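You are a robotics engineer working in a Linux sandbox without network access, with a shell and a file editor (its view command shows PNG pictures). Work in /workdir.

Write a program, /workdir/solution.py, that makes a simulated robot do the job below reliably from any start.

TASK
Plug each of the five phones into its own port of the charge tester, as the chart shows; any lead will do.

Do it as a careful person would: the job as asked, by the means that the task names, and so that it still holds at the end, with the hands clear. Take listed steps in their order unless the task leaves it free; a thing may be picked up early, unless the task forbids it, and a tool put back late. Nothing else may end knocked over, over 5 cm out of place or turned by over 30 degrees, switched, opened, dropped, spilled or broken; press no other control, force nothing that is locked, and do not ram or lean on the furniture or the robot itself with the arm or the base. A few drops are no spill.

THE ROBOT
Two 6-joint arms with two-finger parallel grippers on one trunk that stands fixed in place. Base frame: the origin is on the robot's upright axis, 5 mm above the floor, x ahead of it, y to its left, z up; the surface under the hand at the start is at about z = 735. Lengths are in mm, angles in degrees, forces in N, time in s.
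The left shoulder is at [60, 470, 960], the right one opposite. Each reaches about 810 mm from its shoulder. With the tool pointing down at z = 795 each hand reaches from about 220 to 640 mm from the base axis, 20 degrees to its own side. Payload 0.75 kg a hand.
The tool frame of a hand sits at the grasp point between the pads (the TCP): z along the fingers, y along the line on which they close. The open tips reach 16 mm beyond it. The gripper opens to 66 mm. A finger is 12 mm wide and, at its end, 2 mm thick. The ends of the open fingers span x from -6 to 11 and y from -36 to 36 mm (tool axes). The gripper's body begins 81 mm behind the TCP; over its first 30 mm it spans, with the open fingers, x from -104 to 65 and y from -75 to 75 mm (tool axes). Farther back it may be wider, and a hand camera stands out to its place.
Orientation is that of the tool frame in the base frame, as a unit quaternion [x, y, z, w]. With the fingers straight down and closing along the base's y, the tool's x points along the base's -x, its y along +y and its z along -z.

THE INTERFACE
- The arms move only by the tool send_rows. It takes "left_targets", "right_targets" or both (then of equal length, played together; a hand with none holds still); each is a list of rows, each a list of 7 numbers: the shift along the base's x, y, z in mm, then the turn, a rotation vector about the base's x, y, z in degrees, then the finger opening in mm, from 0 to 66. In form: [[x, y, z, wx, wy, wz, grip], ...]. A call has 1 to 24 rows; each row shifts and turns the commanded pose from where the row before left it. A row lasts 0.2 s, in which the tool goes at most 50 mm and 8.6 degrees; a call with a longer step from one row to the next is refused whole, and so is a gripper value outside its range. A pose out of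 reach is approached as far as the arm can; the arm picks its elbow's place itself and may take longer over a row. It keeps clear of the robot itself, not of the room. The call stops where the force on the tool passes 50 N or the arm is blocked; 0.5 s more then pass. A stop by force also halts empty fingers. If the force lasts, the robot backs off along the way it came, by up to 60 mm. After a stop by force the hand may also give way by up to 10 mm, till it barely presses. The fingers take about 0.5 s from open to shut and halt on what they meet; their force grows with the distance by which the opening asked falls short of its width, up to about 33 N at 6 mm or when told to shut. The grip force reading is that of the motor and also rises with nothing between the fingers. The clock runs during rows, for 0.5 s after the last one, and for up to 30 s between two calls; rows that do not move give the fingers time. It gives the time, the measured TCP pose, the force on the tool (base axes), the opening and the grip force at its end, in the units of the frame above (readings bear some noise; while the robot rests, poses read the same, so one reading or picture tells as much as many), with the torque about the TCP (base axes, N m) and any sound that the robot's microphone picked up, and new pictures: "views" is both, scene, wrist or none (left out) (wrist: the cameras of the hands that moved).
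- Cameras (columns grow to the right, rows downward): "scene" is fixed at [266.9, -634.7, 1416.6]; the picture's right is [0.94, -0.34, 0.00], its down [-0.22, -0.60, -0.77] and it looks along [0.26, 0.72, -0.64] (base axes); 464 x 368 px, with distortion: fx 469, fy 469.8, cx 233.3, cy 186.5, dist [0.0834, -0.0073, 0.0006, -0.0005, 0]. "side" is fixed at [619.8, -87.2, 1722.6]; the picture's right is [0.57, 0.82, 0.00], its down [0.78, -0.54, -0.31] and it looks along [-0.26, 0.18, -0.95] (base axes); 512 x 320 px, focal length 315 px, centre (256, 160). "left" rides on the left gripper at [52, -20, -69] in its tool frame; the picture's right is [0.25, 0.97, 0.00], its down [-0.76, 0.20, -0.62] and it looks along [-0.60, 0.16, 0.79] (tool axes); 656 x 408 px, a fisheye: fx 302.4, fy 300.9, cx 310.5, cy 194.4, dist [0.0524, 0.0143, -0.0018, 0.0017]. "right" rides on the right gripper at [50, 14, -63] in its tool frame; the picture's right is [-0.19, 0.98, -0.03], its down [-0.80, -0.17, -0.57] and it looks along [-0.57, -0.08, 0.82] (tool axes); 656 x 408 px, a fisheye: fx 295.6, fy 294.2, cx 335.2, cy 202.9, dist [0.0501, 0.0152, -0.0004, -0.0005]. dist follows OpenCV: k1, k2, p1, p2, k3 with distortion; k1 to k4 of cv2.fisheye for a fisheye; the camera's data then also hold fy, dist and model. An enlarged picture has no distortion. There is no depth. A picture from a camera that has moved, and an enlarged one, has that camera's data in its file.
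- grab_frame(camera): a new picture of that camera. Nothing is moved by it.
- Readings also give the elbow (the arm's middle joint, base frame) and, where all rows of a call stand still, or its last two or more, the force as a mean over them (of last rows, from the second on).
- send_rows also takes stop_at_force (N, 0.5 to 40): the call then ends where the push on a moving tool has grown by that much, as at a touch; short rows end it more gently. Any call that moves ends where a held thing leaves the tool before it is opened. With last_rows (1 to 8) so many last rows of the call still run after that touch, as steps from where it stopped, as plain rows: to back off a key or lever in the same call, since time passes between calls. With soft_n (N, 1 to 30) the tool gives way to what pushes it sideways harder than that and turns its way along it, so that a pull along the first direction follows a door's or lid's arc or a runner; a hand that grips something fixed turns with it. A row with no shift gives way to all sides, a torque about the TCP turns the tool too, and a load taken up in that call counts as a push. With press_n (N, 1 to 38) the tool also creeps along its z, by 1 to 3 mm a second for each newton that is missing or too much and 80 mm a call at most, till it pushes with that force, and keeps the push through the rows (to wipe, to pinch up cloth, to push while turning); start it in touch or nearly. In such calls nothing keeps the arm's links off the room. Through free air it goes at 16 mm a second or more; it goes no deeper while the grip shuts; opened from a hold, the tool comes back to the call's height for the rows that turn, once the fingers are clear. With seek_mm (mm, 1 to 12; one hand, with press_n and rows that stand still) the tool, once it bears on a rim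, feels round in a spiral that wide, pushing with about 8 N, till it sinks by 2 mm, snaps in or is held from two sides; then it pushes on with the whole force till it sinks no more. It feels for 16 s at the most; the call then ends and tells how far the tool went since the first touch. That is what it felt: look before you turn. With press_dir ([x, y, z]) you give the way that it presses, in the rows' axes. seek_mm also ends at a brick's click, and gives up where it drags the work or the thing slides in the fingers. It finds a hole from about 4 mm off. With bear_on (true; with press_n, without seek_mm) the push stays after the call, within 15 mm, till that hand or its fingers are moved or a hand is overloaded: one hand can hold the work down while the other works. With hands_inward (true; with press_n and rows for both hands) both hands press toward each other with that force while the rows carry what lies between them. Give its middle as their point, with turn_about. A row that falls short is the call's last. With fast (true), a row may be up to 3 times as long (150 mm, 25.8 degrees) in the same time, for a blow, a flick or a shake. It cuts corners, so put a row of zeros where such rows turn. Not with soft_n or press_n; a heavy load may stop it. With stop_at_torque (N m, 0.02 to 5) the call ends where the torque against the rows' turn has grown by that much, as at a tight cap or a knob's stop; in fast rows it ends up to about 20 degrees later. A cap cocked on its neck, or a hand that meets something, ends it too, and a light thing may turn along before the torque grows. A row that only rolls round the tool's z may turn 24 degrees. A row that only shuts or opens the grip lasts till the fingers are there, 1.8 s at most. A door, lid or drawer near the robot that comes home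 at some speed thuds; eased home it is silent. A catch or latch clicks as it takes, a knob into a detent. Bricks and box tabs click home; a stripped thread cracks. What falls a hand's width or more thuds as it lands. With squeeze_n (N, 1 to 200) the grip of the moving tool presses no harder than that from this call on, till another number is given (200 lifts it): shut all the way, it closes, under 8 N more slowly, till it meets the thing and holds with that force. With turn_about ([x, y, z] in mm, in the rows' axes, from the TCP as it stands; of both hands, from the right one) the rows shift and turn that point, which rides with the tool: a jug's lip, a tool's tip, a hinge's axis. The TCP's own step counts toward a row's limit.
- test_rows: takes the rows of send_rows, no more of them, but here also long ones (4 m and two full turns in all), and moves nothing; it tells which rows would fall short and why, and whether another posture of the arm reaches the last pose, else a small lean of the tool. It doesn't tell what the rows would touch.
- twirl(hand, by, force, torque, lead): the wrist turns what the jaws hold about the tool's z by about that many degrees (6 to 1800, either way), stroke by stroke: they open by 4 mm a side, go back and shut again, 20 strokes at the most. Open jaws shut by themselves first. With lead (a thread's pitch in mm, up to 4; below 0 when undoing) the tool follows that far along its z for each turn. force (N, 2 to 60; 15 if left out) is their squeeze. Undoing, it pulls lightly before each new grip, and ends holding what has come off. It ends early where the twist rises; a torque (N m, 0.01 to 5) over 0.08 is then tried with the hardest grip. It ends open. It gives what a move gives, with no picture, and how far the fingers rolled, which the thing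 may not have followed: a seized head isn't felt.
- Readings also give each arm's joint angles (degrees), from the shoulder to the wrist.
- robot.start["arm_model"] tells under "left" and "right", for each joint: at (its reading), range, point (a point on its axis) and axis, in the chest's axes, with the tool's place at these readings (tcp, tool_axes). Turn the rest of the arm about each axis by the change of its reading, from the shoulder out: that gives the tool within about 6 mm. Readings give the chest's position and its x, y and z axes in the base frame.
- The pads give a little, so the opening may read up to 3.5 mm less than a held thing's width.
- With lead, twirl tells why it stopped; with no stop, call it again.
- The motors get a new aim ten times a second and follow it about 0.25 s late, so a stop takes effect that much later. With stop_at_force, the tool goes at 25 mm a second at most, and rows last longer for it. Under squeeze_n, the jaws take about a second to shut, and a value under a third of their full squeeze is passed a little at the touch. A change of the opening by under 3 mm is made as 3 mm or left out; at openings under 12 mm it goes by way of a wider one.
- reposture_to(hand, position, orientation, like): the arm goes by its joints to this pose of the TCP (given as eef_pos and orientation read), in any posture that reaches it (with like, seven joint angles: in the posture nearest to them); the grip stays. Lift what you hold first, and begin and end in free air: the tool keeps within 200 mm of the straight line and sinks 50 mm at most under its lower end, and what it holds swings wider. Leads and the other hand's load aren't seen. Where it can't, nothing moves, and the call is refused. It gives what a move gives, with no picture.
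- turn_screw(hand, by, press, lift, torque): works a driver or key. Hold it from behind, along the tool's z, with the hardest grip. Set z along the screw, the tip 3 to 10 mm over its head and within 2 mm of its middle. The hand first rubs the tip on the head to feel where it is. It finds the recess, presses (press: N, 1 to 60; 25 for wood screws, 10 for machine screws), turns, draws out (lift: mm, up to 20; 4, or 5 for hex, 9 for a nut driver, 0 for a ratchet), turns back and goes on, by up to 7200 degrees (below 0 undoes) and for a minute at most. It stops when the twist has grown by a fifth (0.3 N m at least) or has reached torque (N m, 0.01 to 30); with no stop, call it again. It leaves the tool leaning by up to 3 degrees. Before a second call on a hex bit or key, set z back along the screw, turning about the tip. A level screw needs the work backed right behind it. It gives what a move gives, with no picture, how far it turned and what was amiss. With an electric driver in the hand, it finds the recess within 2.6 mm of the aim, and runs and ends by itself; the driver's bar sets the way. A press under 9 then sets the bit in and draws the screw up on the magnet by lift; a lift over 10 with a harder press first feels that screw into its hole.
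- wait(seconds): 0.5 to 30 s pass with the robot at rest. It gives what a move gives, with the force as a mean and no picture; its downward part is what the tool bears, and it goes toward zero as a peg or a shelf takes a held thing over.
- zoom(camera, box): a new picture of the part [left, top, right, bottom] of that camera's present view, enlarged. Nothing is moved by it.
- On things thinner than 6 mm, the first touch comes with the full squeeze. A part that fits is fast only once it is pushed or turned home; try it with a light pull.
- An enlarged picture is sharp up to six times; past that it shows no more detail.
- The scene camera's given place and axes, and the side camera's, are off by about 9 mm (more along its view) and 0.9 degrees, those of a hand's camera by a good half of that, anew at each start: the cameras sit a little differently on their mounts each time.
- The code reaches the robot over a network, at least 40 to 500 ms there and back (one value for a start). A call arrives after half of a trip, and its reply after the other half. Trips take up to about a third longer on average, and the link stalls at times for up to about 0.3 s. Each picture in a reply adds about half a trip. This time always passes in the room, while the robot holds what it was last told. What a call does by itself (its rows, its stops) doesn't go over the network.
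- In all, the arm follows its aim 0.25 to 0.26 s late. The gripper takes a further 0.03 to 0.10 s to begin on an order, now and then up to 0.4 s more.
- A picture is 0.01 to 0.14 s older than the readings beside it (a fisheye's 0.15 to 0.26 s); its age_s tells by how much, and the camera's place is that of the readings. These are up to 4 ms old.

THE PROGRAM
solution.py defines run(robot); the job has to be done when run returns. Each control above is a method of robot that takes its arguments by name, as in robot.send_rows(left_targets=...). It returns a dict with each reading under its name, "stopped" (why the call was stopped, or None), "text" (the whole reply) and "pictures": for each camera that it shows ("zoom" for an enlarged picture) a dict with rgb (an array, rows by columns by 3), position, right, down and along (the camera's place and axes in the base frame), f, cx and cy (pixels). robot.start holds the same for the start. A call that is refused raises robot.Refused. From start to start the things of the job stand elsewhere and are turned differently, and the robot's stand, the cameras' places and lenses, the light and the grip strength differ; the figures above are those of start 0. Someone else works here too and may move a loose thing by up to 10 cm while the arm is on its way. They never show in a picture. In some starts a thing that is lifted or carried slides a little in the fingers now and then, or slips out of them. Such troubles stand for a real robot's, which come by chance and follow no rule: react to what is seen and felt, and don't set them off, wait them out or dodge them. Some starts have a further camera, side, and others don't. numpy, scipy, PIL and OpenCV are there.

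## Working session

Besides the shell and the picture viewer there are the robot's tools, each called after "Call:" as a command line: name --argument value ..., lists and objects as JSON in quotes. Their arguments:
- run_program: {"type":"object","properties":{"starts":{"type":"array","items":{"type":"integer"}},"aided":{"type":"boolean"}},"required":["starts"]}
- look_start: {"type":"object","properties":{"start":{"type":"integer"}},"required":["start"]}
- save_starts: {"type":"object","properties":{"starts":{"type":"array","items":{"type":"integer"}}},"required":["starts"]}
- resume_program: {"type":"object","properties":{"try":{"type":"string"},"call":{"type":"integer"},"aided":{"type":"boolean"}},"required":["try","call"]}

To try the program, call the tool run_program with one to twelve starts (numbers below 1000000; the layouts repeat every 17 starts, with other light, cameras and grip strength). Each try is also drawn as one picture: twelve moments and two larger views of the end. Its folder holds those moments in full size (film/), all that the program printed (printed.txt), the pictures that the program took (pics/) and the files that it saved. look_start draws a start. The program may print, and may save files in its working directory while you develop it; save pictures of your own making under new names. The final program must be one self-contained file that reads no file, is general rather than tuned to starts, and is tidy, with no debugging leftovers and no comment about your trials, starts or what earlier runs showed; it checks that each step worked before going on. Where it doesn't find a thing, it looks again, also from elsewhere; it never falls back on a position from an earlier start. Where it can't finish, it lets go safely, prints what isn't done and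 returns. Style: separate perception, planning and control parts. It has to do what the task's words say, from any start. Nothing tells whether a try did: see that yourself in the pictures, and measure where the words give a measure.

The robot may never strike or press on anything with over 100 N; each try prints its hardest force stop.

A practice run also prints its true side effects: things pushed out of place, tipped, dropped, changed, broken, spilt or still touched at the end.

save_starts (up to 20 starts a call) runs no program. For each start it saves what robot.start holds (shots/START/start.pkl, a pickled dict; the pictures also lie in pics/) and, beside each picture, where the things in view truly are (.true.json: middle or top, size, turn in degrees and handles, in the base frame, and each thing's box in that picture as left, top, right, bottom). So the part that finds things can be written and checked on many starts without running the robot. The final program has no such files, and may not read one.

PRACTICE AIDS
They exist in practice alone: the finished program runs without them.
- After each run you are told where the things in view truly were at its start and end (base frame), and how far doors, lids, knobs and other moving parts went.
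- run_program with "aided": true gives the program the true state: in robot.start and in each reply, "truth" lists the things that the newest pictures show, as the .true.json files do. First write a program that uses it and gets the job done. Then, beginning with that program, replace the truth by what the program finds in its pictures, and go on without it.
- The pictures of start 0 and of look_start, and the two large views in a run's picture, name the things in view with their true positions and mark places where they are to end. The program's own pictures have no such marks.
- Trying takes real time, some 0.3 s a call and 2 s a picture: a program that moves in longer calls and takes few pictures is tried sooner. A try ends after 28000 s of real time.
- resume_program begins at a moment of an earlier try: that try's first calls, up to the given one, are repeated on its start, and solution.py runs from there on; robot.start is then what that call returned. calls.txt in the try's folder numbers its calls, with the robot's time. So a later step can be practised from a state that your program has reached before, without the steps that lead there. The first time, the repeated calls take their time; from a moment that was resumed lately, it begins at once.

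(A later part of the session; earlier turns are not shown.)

```bash
cd /workdir && cat src/d_find.py
```

```text
# ======================================================================================================================
# Perception: finding things
# ======================================================================================================================

TABLE_GUESS = 737
PHONE_SOCKET_HEIGHT = 39.5
CORD_STEP = 8


class BehindFingers:
    """A shape, less what the fingers hide of it."""

    def __init__(self, shape, frame, view, opening):
        self.shape, self.to_tool, self.fingers = shape, inverse(view.tool) @ frame, Fingers(opening)

    def outline(self, eye):
        points, tangents, weights = self.shape.outline(eye)
        hidden = self.fingers.hide(apply(self.to_tool, eye), apply(self.to_tool, points))
        return points, tangents, weights * np.where(hidden, 0.01, 1)


def in_sight(view, points, opening):
    to_tool = inverse(view.tool)
    return view.shows(points) & ~Fingers(opening).hide(apply(to_tool, view.eye), apply(to_tool, points))


def find_fingers(views, openings):
    """Where the fingers are seen, in the frame in which the tool is thought to be."""
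    sights = [(view, Fingers(opening)) for view, opening in zip(views, openings)]
    for view in views:
        view.camera = inverse(view.tool) @ view.camera
    rough = align(sights, np.eye(4), [5, 5, 5, 0, 0, 0, 0], count=500)
    return align(sights, rough.frame, [0.5, 0.5, 0.5, 0.7, 0.7, 0.7, 0])


def find_rims(view, kind, height, headings):
    fits = [align([(view, kind.rim)], frame, [1, 1, 0, 0, 0, 7, 0.07], count=80)
            for frame in scan(view, kind.rim, height, headings, tiles=5, most=20)]
    return [fit for fit in fits if fit.quality > 0.42]


def find_ports(views):
    """Five evenly spaced rims in a row, from left to right, each as (view, place); None if there are none."""
    found = [(view, fit.place) for view in views
             for fit in find_rims(view, WIDE, TABLE_GUESS + Rig.PORT_HEIGHT, [-20, -7, 7, 20])]
    places = np.array([place for _, place in found])
    best, least = None, 7
    for first, last in itertools.permutations(places, 2):
        length = np.linalg.norm(first - last)
        if 3.2 < length / Rig.PORT_PITCH < 5 and first[1] - last[1] > 0.75 * length:
            gaps = np.linalg.norm(np.linspace(first, last, 5)[:, None] - places, axis=2)
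            if gaps.min(1).sum() < least:
                best, least = [found[index] for index in gaps.argmin(1)], gaps.min(1).sum()
    return best


def case_colour(view, frame):
    return np.median(view.colours(apply(frame, grid((0,), (-18, -14, -10, 10, 14, 18), (-2, 0, 2)))), 0)


def find_phones(view, rig):
    """The sockets of phones that lie in line with the ports, each as (place, colour of the case)."""
    found = []
    for fit in find_rims(view, SLIM, rig.table + PHONE_SOCKET_HEIGHT, [heading_of(rig.frame)]):
        behind, across, _ = apply(inverse(rig.frame), fit.place)
        case = case_colour(view, fit.frame)
        mouth = np.median(view.colours(apply(fit.frame, grid((0,), (-3, -1, 1, 3), (-0.7, 0, 0.7)))), 0)
        if abs(behind) < 22 and abs(across) > 100 and case.max() > 1.25 * mouth.max() + 8:
            found.append((fit.place, case))
    return found


def find_socket(view, socket, scale, opening, spread, least=0.7):
    """The fit of a socket near its expected place, or None where too little of it shows."""
    if in_sight(view, apply(socket.frame, socket.kind.rim.lines[0] * 1.2), opening).mean() < least:
        return None
    shape = BehindFingers(socket.kind.rim, socket.frame, view, opening)
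    fit = align([(view, shape)], socket.frame, [0, spread, spread, 0.7, 0, 0, 0.02], scale, count=400)
    return fit if fit.quality > 0.47 else None


def chroma(colour):
    """Hue and saturation as a point in a plane."""
    hue, saturation, _ = cv2.cvtColor(np.float32([[colour]]), cv2.COLOR_RGB2HSV)[0, 0]
    return saturation * np.array([np.cos(np.radians(hue)), np.sin(np.radians(hue))])


def read_chart(view):
    """The colours of the chart's column of five swatches, from the top down; None if it doesn't show."""
    plain = (np.linalg.norm(view.edges(1), axis=2) < 0.25).astype(np.uint8)
    _, labels, stats, middles = cv2.connectedComponentsWithStats(plain, connectivity=4)
    patches = []
    for label in np.flatnonzero((stats[:, 4] > 150) & (stats[:, 4] < 9000)):
        sides = sorted(cv2.minAreaRect(np.argwhere(labels == label))[1])
        if stats[label, 4] > 0.78 * sides[0] * sides[1] and 1.4 * sides[0] < sides[1] < 4.5 * sides[0]:
            patches.append(label)
    down = -unit(view.camera[2, :2])
    best, least = None, 0.1
    for top, bottom in itertools.permutations(patches, 2):
        span = middles[bottom] - middles[top]
        if unit(span) @ down > 0.8:
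            gaps = np.linalg.norm(np.linspace(middles[top], middles[bottom], 5)[:, None] - middles[patches], axis=2)
            column = np.array(patches)[gaps.argmin(1)]
            unevenness = gaps.min(1).max() / np.linalg.norm(span)
            if unevenness < least and stats[column, 4].max() < 2.2 * stats[column, 4].min():
                colours = [np.median(view.rgb[labels == label], 0) for label in column]
                if min(np.linalg.norm(chroma(a) - chroma(b)) for a, b in itertools.combinations(colours, 2)) > 0.1:
                    best, least = colours, unevenness
    return best


def match_colours(swatches, cases):
    """For each swatch, the index of the phone of that colour."""
    costs = [[np.sum((chroma(swatch) - chroma(case)) ** 2) for case in cases] for swatch in swatches]
    return linear_sum_assignment(costs)[1]


@dataclass(eq=False)
class Plug:
    """A loose plug. Its marks are the spots near it and its cord where something else lies, in its own frame."""
    kind: Kind
    colour: str
    frame: np.ndarray
    scale: float
    merit: float = 0
    cord: np.ndarray = None
    marks: np.ndarray = None

    @property
    def place(self):
        return self.frame[:3, 3]

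    @property
    def half(self):
        return self.kind.plug.half * self.scale

    @property
    def corners(self):
        x, y, z = self.half
        return apply(self.frame, grid((-x - 5, 0, x + 5), (-y, y), (z,)))

    @property
    def footprint(self):
        x, y, _ = self.half
        return apply(self.frame, grid(np.arange(-x, x + 6), np.linspace(-y, y, 14), (0,)))

    @property
    def pivot(self):
        """The place on the cord round which the plug swings when it is moved."""
        return self.cord[np.linalg.norm(self.cord - self.place, axis=1).argmax()]

    def overlaps(self, other):
        return np.linalg.norm(self.place - other.place) < 11

    def repeats(self, others):
        return any(self.kind is other.kind and self.overlaps(other) for other in others)

    def off_cord(self, points):
        spine = np.vstack([self.place, self.cord])[:, :2]
        return KDTree(np.linspace(spine[:-1], spine[1:], 8).reshape(-1, 2)).query(points[:, :2])[0]

    def __str__(self):
        return f"{self.colour} {self.kind.name} plug"


def table_colour(view, place):
    spots = grid(np.arange(-35, 36, 5), np.arange(-35, 36, 5), (-4,)) + place
    colours = view.colours(spots)[view.shows(spots)]
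    return np.median(colours[colours.sum(1) >= np.percentile(colours.sum(1), 40)], 0)


def colour_name(colours, table):
    hue, saturation, value = cv2.cvtColor(np.float32([[np.median(colours, 0) / (table + 1)]]), cv2.COLOR_RGB2HSV)[0, 0]
    if saturation < 0.25 or saturation * value < 0.14:
        return "black" if value < 0.63 else "white"
    names = ("red", "orange", "yellow", "green", "blue", "purple", "pink", "red")
    return names[np.searchsorted((12, 40, 75, 202, 242, 305, 345), hue)]


def follow_cord(view, start, heights):
    """Points along the cord that leaves a sleeve's end backwards, at given heights, and how clearly it shows."""
    own = np.median(view.colours(apply(start, grid(np.arange(-4, 8), (-0.5, 0.5), (0,)))), 0)
    tolerance = 0.45 * np.linalg.norm(table_colour(view, start[:3, 3]) - own) + 22
    turns = np.array([-32, -21, -12, -5, 0, 5, 12, 21, 32])
    paths, headings, merits = start[None, None, :3, 3], np.array([heading_of(start) + 180]), np.zeros(1)
    for height in heights:
        paths, merits = np.repeat(paths, len(turns), 0), np.add.outer(merits, -(turns / 60) ** 2).ravel()
        headings = np.add.outer(headings, turns).ravel()
        along, across, _ = rotation(np.outer(headings, (0, 0, 1)))[:, None].transpose(3, 0, 1, 2)
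        pieces = paths[:, -1:] * (1, 1, 0) + (0, 0, height) + along * np.linspace(2, CORD_STEP, 4)[:, None]
        normals = -doubled(unit(view.project(pieces[:, -1]) - view.project(pieces[:, 0])))[:, None]
        rims = [(sample(view.edges(2), view.project(pieces + across * side)) * normals).sum(2) for side in (1.8, -1.8)]
        likeness = np.exp(-np.sum((view.colours(pieces) - own) ** 2, 2) / tolerance ** 2)
        gains = np.where(view.shows(pieces, 6), likeness * (0.1 + 2 * np.minimum(*rims).clip(0)),
                         merits[:, None] / paths.shape[1])
        merits = merits + gains.mean(1)
        best = np.argsort(-merits)
        _, distinct = np.unique(np.c_[pieces[best, -1] // 1.5, headings[best] // 10], axis=0, return_index=True)
        best = best[np.sort(distinct)[:150]]
        paths, headings, merits = np.concatenate([paths, pieces[:, -1:]], 1)[best], headings[best], merits[best]
    return paths[0], merits[0] / len(heights)


def sag(lengths):
    """How high a cord hangs above the table at so many mm from a plug that is plugged in."""
    part = np.clip(lengths / 150, 0, 1)
    return 2 + 39 * (1 - part) ** 3 * (1 + 3 * part)


def judge_plug(view, kind, fit, scale):
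    """The plug that a fit stands for. Its sleeve tells its colour, since its flat top may mirror the light."""
    x, y, z = kind.plug.half * fit.scale
    table = table_colour(view, fit.place)
    top, sleeve = (colour_name(view.colours(apply(fit.frame, spots)), table)
                   for spots in (grid(np.linspace(3 - x, x - 3, 6), np.linspace(2.5 - y, y - 2.5, 5), (z,)),
                                 grid(-x - np.arange(2, 9), (-0.8, 0, 0.8), (1,))))
    doubt = 0.12 * (top != sleeve) + 0.06 * (sleeve == "white") + 0.02 * (kind is SLIM)
    return Plug(kind, sleeve, fit.frame, scale, fit.quality - doubt)


def find_plugs(view, rig, opening, known):
    """The plugs in a view of the table, each as both kinds if that is in doubt. Known ones are looked for with care."""
    candidates = []
    for kind in (WIDE, SLIM):
        shape, scale = PlainTopped(kind.plug), rig.scale(kind)
        height = rig.table + kind.plug.half[2] * scale
        guesses = [(frame, 1.5) for frame in scan(view, shape, height, np.arange(-180, 180, 10), scale, 4, 50)]
        guesses += [(level((*plug.place[:2], height), heading_of(plug.frame)), 3) for plug in known if plug.kind is kind]
        for frame, spread in guesses:
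            if not rig.covers(frame[:3, 3]) and in_sight(view, Plug(kind, "", frame, scale).corners, opening).all():
                fit = align([(view, shape)], frame, [spread, spread, 0, 0, 0, 6, 0.015], scale, count=100)
                candidates.append(judge_plug(view, kind, fit, scale))
    plugs = []
    for plug in sorted(candidates, key=lambda plug: -plug.merit):
        least = max([0.26] + [other.merit - 0.1 for other in candidates if other.overlaps(plug)])
        if plug.merit > least and not plug.repeats(plugs):
            plug.cord, merit = follow_cord(view, plug.frame @ pose((-plug.half[0] - 8, 0, 0)), [rig.table + 2.5] * 20)
            plug.merit += 0.25 * min(merit - 0.8, 0.15)
            plugs += [plug] * int(plug.merit > 0.28)
    return plugs


def find_marks(view, rig, opening):
    """The spots of the table at which something narrow lies, and for each how far it may be a shadow's fringe."""
    shrink = 1.5 * np.linalg.norm(view.on_level(view.centre, rig.table) - view.eye) / view.focal
    image = cv2.GaussianBlur(cv2.resize(view.rgb, None, fx=shrink, fy=shrink, interpolation=cv2.INTER_AREA), (0, 0), 0.7)
    broad, thin = (cv2.getStructuringElement(cv2.MORPH_ELLIPSE, (n, n)) for n in (35, 11))
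    ground = cv2.medianBlur(image.astype(np.uint8), 75) + np.float32(1)
    share = image / np.minimum(cv2.morphologyEx(image, cv2.MORPH_CLOSE, broad) + 1, 1.1 * ground)
    grey = image.mean(2)
    contrast = cv2.morphologyEx(image / ground, cv2.MORPH_GRADIENT, np.ones((3, 3))).max(2)
    coloured = (share.min(2) < 0.72 * share.max(2)) & (np.ptp(share, axis=2) > 0.15) & (contrast > 0.2)
    bright = (grey > 1.07 * cv2.morphologyEx(grey, cv2.MORPH_OPEN, thin)) & (grey > 0.97 * ground.mean(2))
    plain = cv2.morphologyEx(np.uint8(bright | (share.max(2) < 0.52)), cv2.MORPH_OPEN, np.ones((2, 2)))
    mask = coloured | plain & (contrast > 0.07)
    _, labels, stats, _ = cv2.connectedComponentsWithStats(mask)
    rows, columns = np.nonzero(mask & (stats[labels, 4] > 60))
    spots = view.on_level(np.c_[columns, rows] / shrink - 0.5, rig.table + 2)
    keep = in_sight(view, spots, opening - 2) & ~rig.covers(spots, 3)
    return spots[keep], np.where(coloured[rows, columns], 1.8, 3)[keep]


class Bench:
    """What is known of the loose plugs and of all else that lies on the table."""

    def __init__(self, rig):
        self.rig, self.candidates, self.mistaken = rig, [], []
        self.marks, self.watched, self.hanging = np.zeros((0, 3)), [], {}

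    def trace_hanging(self, view, opening):
        for socket in self.hanging:
            if in_sight(view, apply(socket.frame, grid((-22, -36), (0,), (0,))), opening).all():
                heights = self.rig.table + sag(CORD_STEP * np.arange(1, 25))
                cord, merit = follow_cord(view, socket.frame @ pose((-31, 0, 0)), heights)
                if merit > 0.5 and view.shows(cord[:11]).all():
                    self.hanging[socket] = cord

    def take_in(self, view, opening, place):
        seated = [view.on_level(view.project(apply(socket.frame, (-13, 0, 0))), self.rig.table + 4) for socket in self.hanging]
        plugs = [plug for plug in find_plugs(view, self.rig, opening, self.candidates)
                 if all(np.linalg.norm(plug.place - spot) > 10 for spot in seated)]
        marks, fringes = find_marks(view, self.rig, opening)
        for plug in plugs:
            plug.merit -= 0.08 * sum(plug.repeats([other]) for other in self.mistaken)
            distances, to_plug = plug.off_cord(marks), inverse(plug.frame)
            near = (distances > 2.6 + fringes) & (distances < 32)
            spots = apply(to_plug, marks[near])
            own = np.any([part.hides(apply(to_plug, view.eye) / plug.scale, spots / plug.scale, fringes[near])
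                          for part in plug.kind.plug.parts], 0)
            others = [apply(to_plug, other.footprint) for other in plugs if not other.overlaps(plug) and other.merit > 0.4]
            plug.marks = np.vstack([spots[~own], *others])
        central = [plug for plug in plugs if np.linalg.norm(plug.place - place) < 100]
        kept = [old for old in self.candidates if np.linalg.norm(old.place - place) > (
            100 if in_sight(view, old.corners, opening).all() else 30)]
        self.candidates = []
        for plug in central + sorted(kept + plugs, key=lambda plug: -plug.merit):
            if not plug.repeats(self.candidates):
                self.candidates.append(plug)
        self.marks = np.vstack([self.marks[~in_sight(view, self.marks, opening)], marks[::4]]
                               + [plug.footprint[::2] for plug in plugs])
        self.trace_hanging(view, opening)
        self.watched.append(place)

    def is_fresh(self, place):
        """Whether a place was looked at from above since anything was last touched."""
        return any(np.linalg.norm((place - other)[:2]) < 50 for other in self.watched)

    def loose_plugs(self):
        """The likeliest candidates for the ends of each lead that are not plugged in."""
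        seated, plugs = [(socket.lead, socket.kind) for socket in self.rig.sockets], []
        for colour in sorted({plug.colour for plug in self.candidates}):
            ends = [plug for plug in self.candidates if plug.colour == colour and (colour, plug.kind) not in seated]
            pairs = [(a, b) for a, b in itertools.combinations(ends, 2) if a.kind is not b.kind and not a.overlaps(b)]
            plugs += max([(), *zip(ends), *pairs], key=lambda some: sum(max(end.merit - 0.25, 0.01) ** 2 for end in some))
        return plugs


def fit_plug(views, opening, plug, frame, spread):
    return align([(view, BehindFingers(plug.kind.plug, frame, view, opening)) for view in views], frame, spread,
                 plug.scale)


def find_lying_plug(views, opening, plug, spread):
    """A loose plug's pose, near the one that it was thought to have; None if it doesn't show. It may rest on a cord."""
    best, most = None, 0.33
    for roll, pitch in ((0, 0), (0, 10), (0, -10), (16, 0), (-16, 0), (30, 0), (-30, 0)):
        tilted = roll != 0 or pitch != 0
        fit = fit_plug(views, opening, plug, plug.frame @ pose((-tilted, 0, 2 * tilted), (roll, pitch, 0)), spread)
        if fit.quality - 0.05 * tilted > most:
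            best, most = fit.frame, fit.quality - 0.05 * tilted
        if most > 0.5:
            break
    return best


def find_held_plug(view, opening, plug, hold):
    """A held plug's pose in the tool's frame, near the one that it had; None if it doesn't show."""
    best, most = None, 0.38
    for ahead, pitch in ((0, 0), (0, -9), (0, 9), (4, 0), (-4, 0), (0, -20), (0, 20)):
        guess = view.tool @ hold @ pose((ahead, 0, 0), (0, pitch, 0))
        fit = fit_plug([view], opening, plug, guess, [1.2, 0.3, 0.8 if ahead or pitch else 0.35, 0.8, 2.5, 0.8, 0])
        merit = fit.quality - 0.015 * np.sqrt(np.linalg.norm(difference(fit.frame, view.tool @ hold)))
        if merit > most:
            best, most = inverse(view.tool) @ fit.frame, merit
        if most > 0.55:
            break
    return best


class Noseless:
    """The shape of a plug that is plugged in."""

    def __init__(self, shape):
        self.shape = shape

    def outline(self, eye):
        outline = self.shape.outline(eye)
        return tuple(part[outline[0][:, 0] < self.shape.half[0] + 0.2] for part in outline)


def find_seated_plug(view, socket, scale):
    """The pose of the front of a plug's body in the frame of its socket, or None if the socket is empty."""
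    front = pose((socket.kind.plug.half[0] * scale, 0, 0))
    best, most = None, 0.33
    for out, turn, droop in ((0, 0, 0), (4, 0, 4), (4, 12, 4), (4, -12, 4), (10, 0, 0), (17, 0, 0), (25, 0, 0)):
        guess = socket.frame @ pose((-out, 0, 0), (0, -droop, turn)) @ inverse(front)
        spread = [2, 1, 0.5, 1, 2, 4, 0.005] if out else [1.5, 0.8, 0.25, 1, 1, 1, 0.005]
        fit = align([(view, Noseless(socket.kind.plug))], guess, spread, scale)
        merit = fit.quality - 0.05 * (out > 0)
        if merit > most:
            best, most = inverse(socket.frame) @ fit.frame @ front, merit
    return best


def is_home(seat, presses):
    """Whether a plug sits deep and straight. The more often it has been pressed home, the less is left to the eye."""
    return seat is not None and seat[0, 3] > -0.8 - 0.5 * min(presses, 3) and abs(heading_of(seat)) < 5.5 + presses
```

```bash
cd /workdir && cat src/b_vision.py src/c_model.py
```

```text
# ======================================================================================================================
# Perception: pictures, and fitting the outlines of known shapes to them
# ======================================================================================================================

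def sample(image, pixels):
    flat = pixels.reshape(-1, pixels.shape[-2], 2).astype(np.float32)
    values = cv2.remap(image, flat, None, cv2.INTER_LINEAR)
    return values.reshape(pixels.shape[:-1] + image.shape[2:])


class View:
    """An undistorted picture, with the pose of its camera and of the tool that carries the camera."""

    def __init__(self, picture, camera, tool=None):
        self.rgb = picture["rgb"].astype(np.float32)
        self.size = np.array(self.rgb.shape[1::-1])
        self.focal, self.centre = picture["f"], np.array([picture["cx"], picture["cy"]])
        self.camera, self.tool = camera, tool
        self._edges = {}

    @property
    def eye(self):
        return self.camera[:3, 3]

    def project(self, points):
        seen = (points - self.eye) @ self.camera[:3, :3]
        return seen[..., :2] / np.maximum(seen[..., 2:], 1e-3) * self.focal + self.centre

    def shows(self, points, margin=2):
        pixels = self.project(points)
        return ((pixels > margin) & (pixels < self.size - 1 - margin)).all(-1)

    def on_level(self, pixels, height):
        flat = (np.asarray(pixels, float) - self.centre) / self.focal
        rays = np.concatenate([flat, np.ones_like(flat[..., :1])], -1) @ self.camera[:3, :3].T
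        return self.eye + rays * (height - self.eye[2]) / np.minimum(rays[..., 2:], -0.05)

    def colours(self, points):
        return sample(self.rgb, self.project(points))

    def edges(self, blur):
        """The direction of the edge at each pixel, as a vector at twice its angle that is about 1 long on any edge
        which stands out from the grain, whatever its contrast."""
        if not self._edges:
            smooth = cv2.GaussianBlur(self.rgb, (0, 0), 1.2)
            dx, dy = (cv2.Scharr(smooth, -1, *order) / 32 for order in ((1, 0), (0, 1)))
            xx, yy, xy = (dx * dx).sum(2), (dy * dy).sum(2), (dx * dy).sum(2)
            energy = xx + yy
            floor = 8 * np.median(energy) + 1 + 0.5 * cv2.dilate(energy, np.ones((5, 5), np.uint8))
            self._edges[0] = np.dstack([xx - yy, 2 * xy]) * (1.5 / (energy + floor))[..., None].astype(np.float32)
        if blur not in self._edges:
            self._edges[blur] = cv2.GaussianBlur(self._edges[0], (0, 0), blur)
        return self._edges[blur]

    def trace(self, shape, frame, scale=1.0):
        """The points of a shape's outline that are in sight, with their pixels, normals and weights."""
        points, tangents, weights = shape.outline(apply(inverse(frame), self.eye) / scale)
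        pixels = self.project(apply(frame, points * scale))
        along = self.project(apply(frame, (points + 0.01 * tangents) * scale)) - pixels
        weights = weights * np.linalg.norm(along, axis=1)
        return points, pixels, unit(along)[:, ::-1] * (1, -1), weights / weights.clip(0).sum()


def doubled(normals):
    return np.c_[normals[:, 0] ** 2 - normals[:, 1] ** 2, 2 * normals[:, 0] * normals[:, 1]]


def strokes(lines, spacing):
    """Points along (start, end, weight) lines, with the piece of line and the weight that each stands for."""
    starts, ends, weights = (np.array(part, float) for part in zip(*lines))
    counts = np.maximum(1, np.round(np.linalg.norm(ends - starts, axis=1) / spacing)).astype(int)
    line = np.repeat(np.arange(len(counts)), counts)
    pieces = ((ends - starts) / counts[:, None])[line]
    rank = np.arange(len(line)) - np.repeat(np.cumsum(counts) - counts, counts)
    return starts[line] + pieces * (rank[:, None] + 0.5), pieces, weights[line]


@dataclass
class Fit:
    frame: np.ndarray
    scale: float
    quality: float

    @property
    def place(self):
        return self.frame[:3, 3]


def align(sights, frame, spread, scale=1.0, count=250):
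    """Fit a shape to one or more (view, shape) pairs by an annealed search round a first guess.

    spread tells how far the guess may be off: three shifts and three turns in its own axes, and its relative size.
    """
    spread = np.array(spread, float)
    free = np.diag(spread)[spread > 0]
    chance = np.random.default_rng(0)

    def placed(guess):
        change = guess @ free
        return frame @ pose(change[:3], change[3:6]), scale * (1 + change[6])

    def pixels_of(view, points, guesses):
        changes = guesses @ free
        turned = points @ rotation(changes[:, 3:6]).transpose(0, 2, 1) * scale * (1 + changes[:, 6, None, None])
        return view.project(apply(frame, turned + changes[:, None, :3]))

    def scores(traces, guesses, blur):
        return np.mean([np.tensordot(sample(view.edges(blur), pixels_of(view, points, guesses)),
                                     doubled(normals) * weights[:, None], 2)
                        for view, (points, _, normals, weights) in traces], 0)

    best, step = np.zeros((1, len(free))), None
    while step is None or step > 0.15:
        traces = [(view, view.trace(shape, *placed(best[0]))) for view, shape in sights]
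        metric = 0
        for view, (points, pixels, normals, weights) in traces:
            rates = ((pixels_of(view, points, best[0] + 1e-3 * np.eye(len(free))) - pixels) * normals).sum(2) * 1e3
            metric = metric + (rates * weights) @ rates.T / len(traces)
        if step is None:
            step = max(np.sqrt(np.trace(metric)) / 4, 1.5)
            guesses = chance.normal(size=(5 * count, len(free)))
        else:
            scatter = np.linalg.inv(metric * len(free) / step ** 2 + 4 * np.eye(len(free)))
            guesses = best[chance.integers(len(best), size=count)]
            guesses = guesses + chance.normal(size=guesses.shape) @ np.linalg.cholesky(scatter).T
            step *= 0.72
        guesses = np.vstack([best, guesses])
        blur = 2 ** int(np.clip(np.round(np.log2(step)), 0, 3))
        merit = scores(traces, guesses, blur) * np.hypot(1, blur / 1.5) - 0.004 * (guesses ** 2).sum(1)
        best = guesses[np.argsort(-merit)[:25 if step > 1.5 else 8]]
    return Fit(*placed(best[0]), scores(traces, best[:1], 1)[0])


def scan(view, shape, height, headings, scale=1.0, tiles=3, most=12):
    """Rough poses of a level shape at a known height, wherever the picture resembles it; the best come first."""
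    reach = 48
    edges = cv2.copyMakeBorder(view.edges(2)[::2, ::2], *[reach] * 4, cv2.BORDER_CONSTANT)
    rows, columns = (np.linspace(0, n - 2 * reach, tiles + 1).astype(int) for n in edges.shape[:2])
    scores = np.zeros((len(headings), rows[-1], columns[-1]), np.float32)
    for (top, bottom), (left, right) in itertools.product(zip(rows, rows[1:]), zip(columns, columns[1:])):
        middle = np.array([left + right, top + bottom])
        for index, heading in enumerate(headings):
            _, pixels, normals, weights = view.trace(shape, level(view.on_level(middle, height), heading), scale)
            cells = np.clip(np.round((pixels - middle) / 2).astype(int), -reach, reach) + reach
            (u, v), (width, depth) = cells.min(0), np.ptp(cells, axis=0)
            pattern = np.zeros((depth + 1, width + 1, 2), np.float32)
            np.add.at(pattern, (cells[:, 1] - v, cells[:, 0] - u), doubled(normals) * weights[:, None])
            window = edges[top + v:bottom + v + depth, left + u:right + u + width]
            scores[index, top:bottom, left:right] = cv2.matchTemplate(window, pattern, cv2.TM_CCORR)
    peaks = (scores == maximum_filter(scores, (9, 7, 7), mode=("wrap", "nearest", "nearest"))) & (scores > 0.12)
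    spots = np.argwhere(peaks)[np.argsort(-scores[peaks])[:most]]
    return [level(view.on_level((2 * u, 2 * v), height), headings[index]) for index, v, u in spots]


# ======================================================================================================================
# Perception: the shapes of fingers, sockets and plugs
# ======================================================================================================================

class Fingers:
    """The ends of both fingers in the tool's frame, at a given opening."""
    RIM = np.array([[13.75, 15.05, -14], [7.85, 1.8, 16], [8, 0, 16], [-2.1, 0, 16], [-12.6, 2.9, -14]])
    SOLID = Solid(np.vstack([RIM, [[-2.1, 1.8, 16], [-12.6, 15.05, -14], [14, 2.9, -14]]]))

    def __init__(self, opening):
        self.offset = np.array([0, opening / 2, 0])

    def outline(self, eye):
        rims = [(self.RIM + self.offset) * (1, side, 1) for side in (1, -1)]
        return strokes([(a, b, 1) for rim in rims for a, b in zip(rim, rim[1:])], 1.5)

    def hide(self, eye, points):
        return np.any([self.SOLID.hides(eye * flip - self.offset, points * flip - self.offset)
                       for flip in ((1, 1, 1), (1, -1, 1))], 0)


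class Rim:
    """The frame round a socket's mouth."""

    def __init__(self, width, height, border):
        lines = []
        for extra in (0, border):
            corners = np.array([[0, 1, 1], [0, -1, 1], [0, -1, -1], [0, 1, -1]]) * (0, width / 2 + extra,
                                                                                    height / 2 + extra)
            lines += [(a, b, 1 + (a[1] == b[1])) for a, b in zip(corners, np.roll(corners, 1, 0))]
        self.lines = strokes(lines, 1.2)

    def outline(self, eye):
        return self.lines


class PlugShape:
    """A rounded body about the origin, with a tapered metal nose ahead of it and a sleeve and the cord behind."""
    ROUNDING, TAPER, SLEEVE, COLLAR, NECK, CORD = 1.65, 1.55, 8.0, 3.2, 2.4, 1.8

    def __init__(self, body, nose):
        self.half, self.nose = np.array(body) / 2, np.array(nose) * (1, 0.5, 0.5)
        self.reach = self.half[0] + self.nose[0]
        self.core = Solid(grid((1, -1), (1, -1), (1, -1)) * (self.half - 0.5))
        ring = np.array([[0, np.cos(a), np.sin(a)] for a in np.arange(6) * np.pi / 3])
        self.sleeve = Solid(np.vstack([ring * 3.4 - (self.half[0], 0, 0), ring * 2.2 - (self.half[0] + 14, 0, 0)]))
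        self.parts = [Solid(grid((1, -1), (1, -1), (1, -1)) * self.half),
                      Solid(grid((0, self.reach), (1, -1), (1, -1)) * (1, *self.nose[1:])),
                      Solid(np.vstack([ring * 3.6 - (self.half[0], 0, 0), ring * 2.6 - (self.half[0] + 22, 0, 0)]))]

    def body_lines(self, eye):
        lines, axes = [], np.eye(3)
        for i, j, k in ((0, 1, 2), (1, 2, 0), (2, 0, 1)):
            for one, other in itertools.product((axes[j], -axes[j]), (axes[k], -axes[k])):
                middle = (one + other) * (self.half - self.ROUNDING)
                a, b = (eye - middle) @ one, (eye - middle) @ other
                if max(a, b) > 0:
                    crease = min(a, b) > 0
                    bulge = one + other if crease else one * abs(b) + other * abs(a)
                    middle = middle + self.ROUNDING * bulge / np.sqrt(bulge @ bulge)
                    span = axes[i] * (self.half[i] - self.ROUNDING)
                    lines.append((middle - span, middle + span, 0.3 if crease else 1))
        return lines

    def nose_lines(self, eye):
        front, (_, y, z), end = self.half[0], self.nose, self.reach - self.TAPER
        left, right = (z if abs(eye[1]) < y or side * eye[1] < 0 else -z for side in (1, -1))
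        return [((front, y, left), (end, y, left), 0.6), ((front, -y, right), (end, -y, right), 0.6),
                ((end, y, z), (end, -y, z), 0.6)]

    def tail_lines(self, eye):
        back, neck = np.array([-self.half[0], 0, 0]), np.array([-self.half[0] - self.SLEEVE, 0, 0])
        up, aside = unit(np.array([[0, eye[1], eye[2]], [0, eye[2], -eye[1]]]))
        lines = []
        for out in (aside, -aside):
            lines += [(back + out * self.COLLAR, neck + out * self.NECK, 1),
                      (neck + out * self.CORD, neck + out * self.CORD - (4, 0, 0), 0.4)]
        arc = [neck + self.NECK * (aside * np.cos(a) + up * np.sin(a)) for a in np.linspace(0, np.pi, 6)]
        return lines + [(a, b, 0.7) for a, b in zip(arc, arc[1:])]

    def outline(self, eye):
        body, rest = strokes(self.body_lines(eye), 1.5), strokes(self.nose_lines(eye) + self.tail_lines(eye), 1.5)
        seen = ~np.r_[self.sleeve.hides(eye, body[0]), self.core.hides(eye, rest[0])]
        return tuple(np.concatenate(parts)[seen] for parts in zip(body, rest))


class PlainTopped:
    """A plug's shape for searching: edges along its top count against it, since cords have them."""

    def __init__(self, shape):
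        x, y, z = shape.half
        self.shape = shape
        self.top = strokes([((3 - x, across, z), (x - 3, across, z), -0.7) for across in np.linspace(3 - y, y - 3, 3)], 3)

    def outline(self, eye):
        points, tangents, weights = self.shape.outline(eye)
        weights = weights * (1 + (np.abs(tangents[:, 0]) < 1e-6))
        return tuple(np.concatenate(parts) for parts in zip((points, tangents, weights), self.top))


@dataclass(eq=False)
class Kind:
    """A kind of plug and the socket that takes it, at their nominal size."""
    name: str
    plug: PlugShape
    rim: Rim


WIDE = Kind("wide", PlugShape((24.3, 16, 9.2), (9, 12.1, 4.5)), Rim(13.25, 5.7, 0.65))
SLIM = Kind("slim", PlugShape((23, 12, 7.8), (6.5, 8.2, 2.6)), Rim(9.1, 3.45, 0.55))


# ======================================================================================================================
# Perception: where the arms truly are
# ======================================================================================================================

class TrueArm:
    """An arm whose links are off from the motors' angles, by a fixed amount and by yielding to their weight."""
    SPREAD = np.array([0.8, 0.6, 0.8, 2.5, 1.2, 3.5] + [0.06, 0.12, 0.8, 0.8] + [0.7] * 3 + [0.3] * 3)
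    LEAST_ELBOW, LEAST_BEND, MOST_ROLL = 20, 7, 132
    ROOM = np.array([7, 1.2, 8, 7, 7, 7])
    NEAREST_TO_TRUNK = (262, 0, 810)

    def __init__(self, chain):
        self.chain, self.errors = chain, np.zeros(len(self.SPREAD))
        self.low, self.high = (chain.limits + (2.3, -2.3)).T
        self.low[2:5], self.high[3] = (self.LEAST_ELBOW, -self.MOST_ROLL, self.LEAST_BEND), self.MOST_ROLL
        self.wrist = apply(inverse(chain.tool), chain.points[4])
        self.stretch = self.span(chain.forward(self.low))

    def span(self, tool):
        """The distance from the shoulder to the wrist."""
        return np.linalg.norm(tool[..., :3, :3] @ self.wrist + tool[..., :3, 3] - self.chain.points[1], axis=-1)

    def effects(self, angles):
        """The turn of each link for a unit of each error of the joints."""
        return np.c_[np.eye(6), np.diag(self.chain.weight(angles))[:, 1:5]]

    def offsets(self, angles):
        return self.effects(angles) @ self.errors[:-6]

    @property
    def fingers(self):
        return pose(self.errors[-6:-3], self.errors[-3:])

    def tool(self, angles):
        return self.chain.forward(angles + self.offsets(angles)) @ self.fingers

    def sensitivity(self, angles, spot):
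        """The shift of a spot in the tool's frame for a unit of each error."""
        links = angles + self.offsets(angles)
        axes = self.chain.forward(links)[:3, :3]
        return np.c_[self.chain.jacobian(links, spot)[:3] @ self.effects(angles), axes,
                     axes @ np.radians(np.cross(np.eye(3), spot)).T]

    def solve(self, target, near, room=0.0):
        """The motor angles for a true pose, or None where that is out of reach or the wrist nearly straight."""
        links = self.chain.solve(target @ inverse(self.fingers), near)
        if links is None:
            return None
        angles = links - self.offsets(links - self.offsets(links))
        return angles if self.room(angles) > room else None

    def room(self, angles):
        """How far the joints are from the ends of their ways, and the hand from the trunk, where 1 is ample."""
        ahead = (apply(self.chain.forward(angles), (0, 0, -60)) - self.NEAREST_TO_TRUNK) @ (1, 0, 0.45)
        return min(ahead / 10, *(np.minimum(angles - self.low, self.high - angles) / self.ROOM))

    def reaches(self, *targets, room=1.0):
        """Whether the arm, coming from above, gets to each of some poses."""
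        if max(map(self.span, targets)) > self.stretch:
            return False
        angles = self.chain.zero
        for target in targets:
            angles = self.line(angles, target, 200)[-1]
            if angles is None or self.room(angles) < room:
                return False
        return True

    def line(self, angles, target, step, righting=0.0):
        """Motor angles along a straight line to a true pose, with None where it is out of reach.

        Half way along, the tool gives up a share of its lean, which keeps the wrist from straightening.
        """
        start, line = self.tool(angles), []
        change = difference(target, start)
        count = int(max(np.linalg.norm(change[:3]), 4.5 * np.linalg.norm(change[3:])) / step) + 1
        for part in np.arange(1, count + 1) / count:
            between = pose(turn=change[3:] * part) @ start
            lean = np.degrees(np.cross((0, 0, -1), between[:3, 2]))
            between = pose(turn=-lean * righting * 4 * part * (1 - part)) @ between
            between[:3, 3] = start[:3, 3] + change[:3] * part
            line.append(self.solve(between, angles))
            angles = angles if line[-1] is None else line[-1]
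        return line

    def path(self, angles, targets, step):
        """Motor angles along straight lines through true poses, or None."""
        path = [angles]
        for target in targets:
            best = []
            for righting in (0, 0.4, 0.8):
                line = self.line(path[-1], target, step, righting)
                if line[-1] is not None:
                    best = max(best, [angles for angles in line if angles is not None], key=len)
                if len(best) == len(line):
                    break
            if not best:
                return None
            path += best
        return path[1:]


@dataclass(eq=False)
class Socket:
    kind: Kind
    name: str
    frame: np.ndarray = None
    lead: str = None
    home: bool = False
    presses: int = 0
    skew: float = 0

    def entry(self, side):
        """How a plug stands in the mouth: straight, unless the arm on that side only reaches it a little askew."""
        return pose(turn=-side * self.skew * np.array([1, 0, 1]))


class Rig:
    """The row of ports and phones. Every sighting of a socket refines the row and the models of both arms."""
    PORT_PITCH, PORT_HEIGHT, PHONE_PITCH = 32, 42, 82

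    def __init__(self, models, first, last):
        self.models, self.sightings = models, []
        self.ports = [Socket(WIDE, f"port {number}") for number in range(1, 6)]
        self.phones = []
        heading = np.degrees(np.arctan2(last[0] - first[0], first[1] - last[1]))
        self.guess = np.r_[(first + last) / 2, heading, self.PORT_PITCH, 0, 0]
        self.spread = np.array([100, 100, 15, 30, 3, 8, 4.0])
        self.values = self.guess.copy()
        self.lay_out()

    @property
    def sockets(self):
        return self.ports + self.phones

    @property
    def frame(self):
        return level(self.values[:3], self.values[3])

    @property
    def table(self):
        return self.values[2] - self.PORT_HEIGHT * self.scale(WIDE)

    def scale(self, kind):
        """How large the plugs and sockets of a kind are, to judge by the spacing of the sockets."""
        if kind is WIDE:
            return self.values[4] / self.PORT_PITCH
        scales = np.diff(np.sort(self.values[8::3])) / self.PHONE_PITCH
        return np.mean([scale for scale in scales if abs(scale - 1) < 0.12] or [1.0])

    @property
    def span(self):
        return self.values[8::3].min() - 50, self.values[8::3].max() + 50

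    def front(self, across, part=0.0):
        """How far the tester's or the racks' front lies behind the ports at a part of its height, and that height."""
        tester, overhang = np.abs(across) < 2.75 * self.values[4], 10 * (part < 0.6)
        return np.where(tester, 0, self.values[5] - 1 + overhang), part * np.where(tester, 72 * self.scale(WIDE), 48)

    def covers(self, places, margin=0):
        """Whether places on the table lie under the tester or a rack."""
        behind, across, _ = np.moveaxis(apply(inverse(self.frame), places), -1, 0)
        return (behind > self.front(across)[0] - margin) & (across > self.span[0]) & (across < self.span[1])

    def places(self, values):
        """The values are the middle port's place, the row's heading, the ports' pitch, how far the phones lie
        behind and above the ports, and each phone's own offset."""
        ports = np.outer(2 - np.arange(5), (0, values[4], 0))
        phones = values[7:].reshape(-1, 3) + (values[5], 0, values[6])
        return apply(level(values[:3], values[3]), np.vstack([ports, phones]))

    def lay_out(self):
        for socket, place in zip(self.sockets, self.places(self.values)):
            socket.frame = level(place, self.values[3])

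    def add_phone(self, across):
        self.phones.append(Socket(SLIM, "phone"))
        self.guess, self.values = np.r_[self.guess, 0, across, 0], np.r_[self.values, 0, across, 0]
        self.spread = np.r_[self.spread, 1, 30, 0.2]
        self.lay_out()
        return self.phones[-1]

    def note(self, arm, view, socket, place):
        """Keep the line of sight to a socket, in the frame of the tool."""
        eye, spot = apply(inverse(view.tool), [view.eye, place])
        across = np.linalg.svd([spot - eye])[2][1:]
        self.sightings.append((arm.model, arm.angles, socket, eye, across / (0.15 + 0.001 * np.linalg.norm(spot - eye))))

    def adjust(self):
        size = len(TrueArm.SPREAD)
        spread = np.r_[np.tile(TrueArm.SPREAD, len(self.models)), self.spread]
        for _ in range(3):
            places = self.places(self.values)
            rates = np.array([self.places(self.values + step) - places for step in 0.01 * np.eye(len(self.values))]) / 0.01
            rows = [np.diag(1 / spread)]
            misses = [np.concatenate([model.errors for model in self.models] + [self.values - self.guess]) / spread]
            for model, angles, socket, eye, across in self.sightings:
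                index, first, tool = self.sockets.index(socket), size * self.models.index(model), model.tool(angles)
                spot = apply(inverse(tool), places[index])
                row = np.zeros((3, len(spread)))
                row[:, first:first + size] = -model.sensitivity(angles, spot)
                row[:, -len(self.values):] = rates[:, index].T
                miss = across @ (spot - eye)
                trust = (1 + miss @ miss / 4) ** -0.25
                rows.append(trust * across @ tool[:3, :3].T @ row)
                misses.append(trust * miss)
            step = -np.linalg.lstsq(np.vstack(rows), np.concatenate(misses), rcond=None)[0]
            for model, part in zip(self.models, step[:-len(self.values)].reshape(-1, size)):
                model.errors = model.errors + part
            self.values = self.values + step[-len(self.values):]
        self.lay_out()
```

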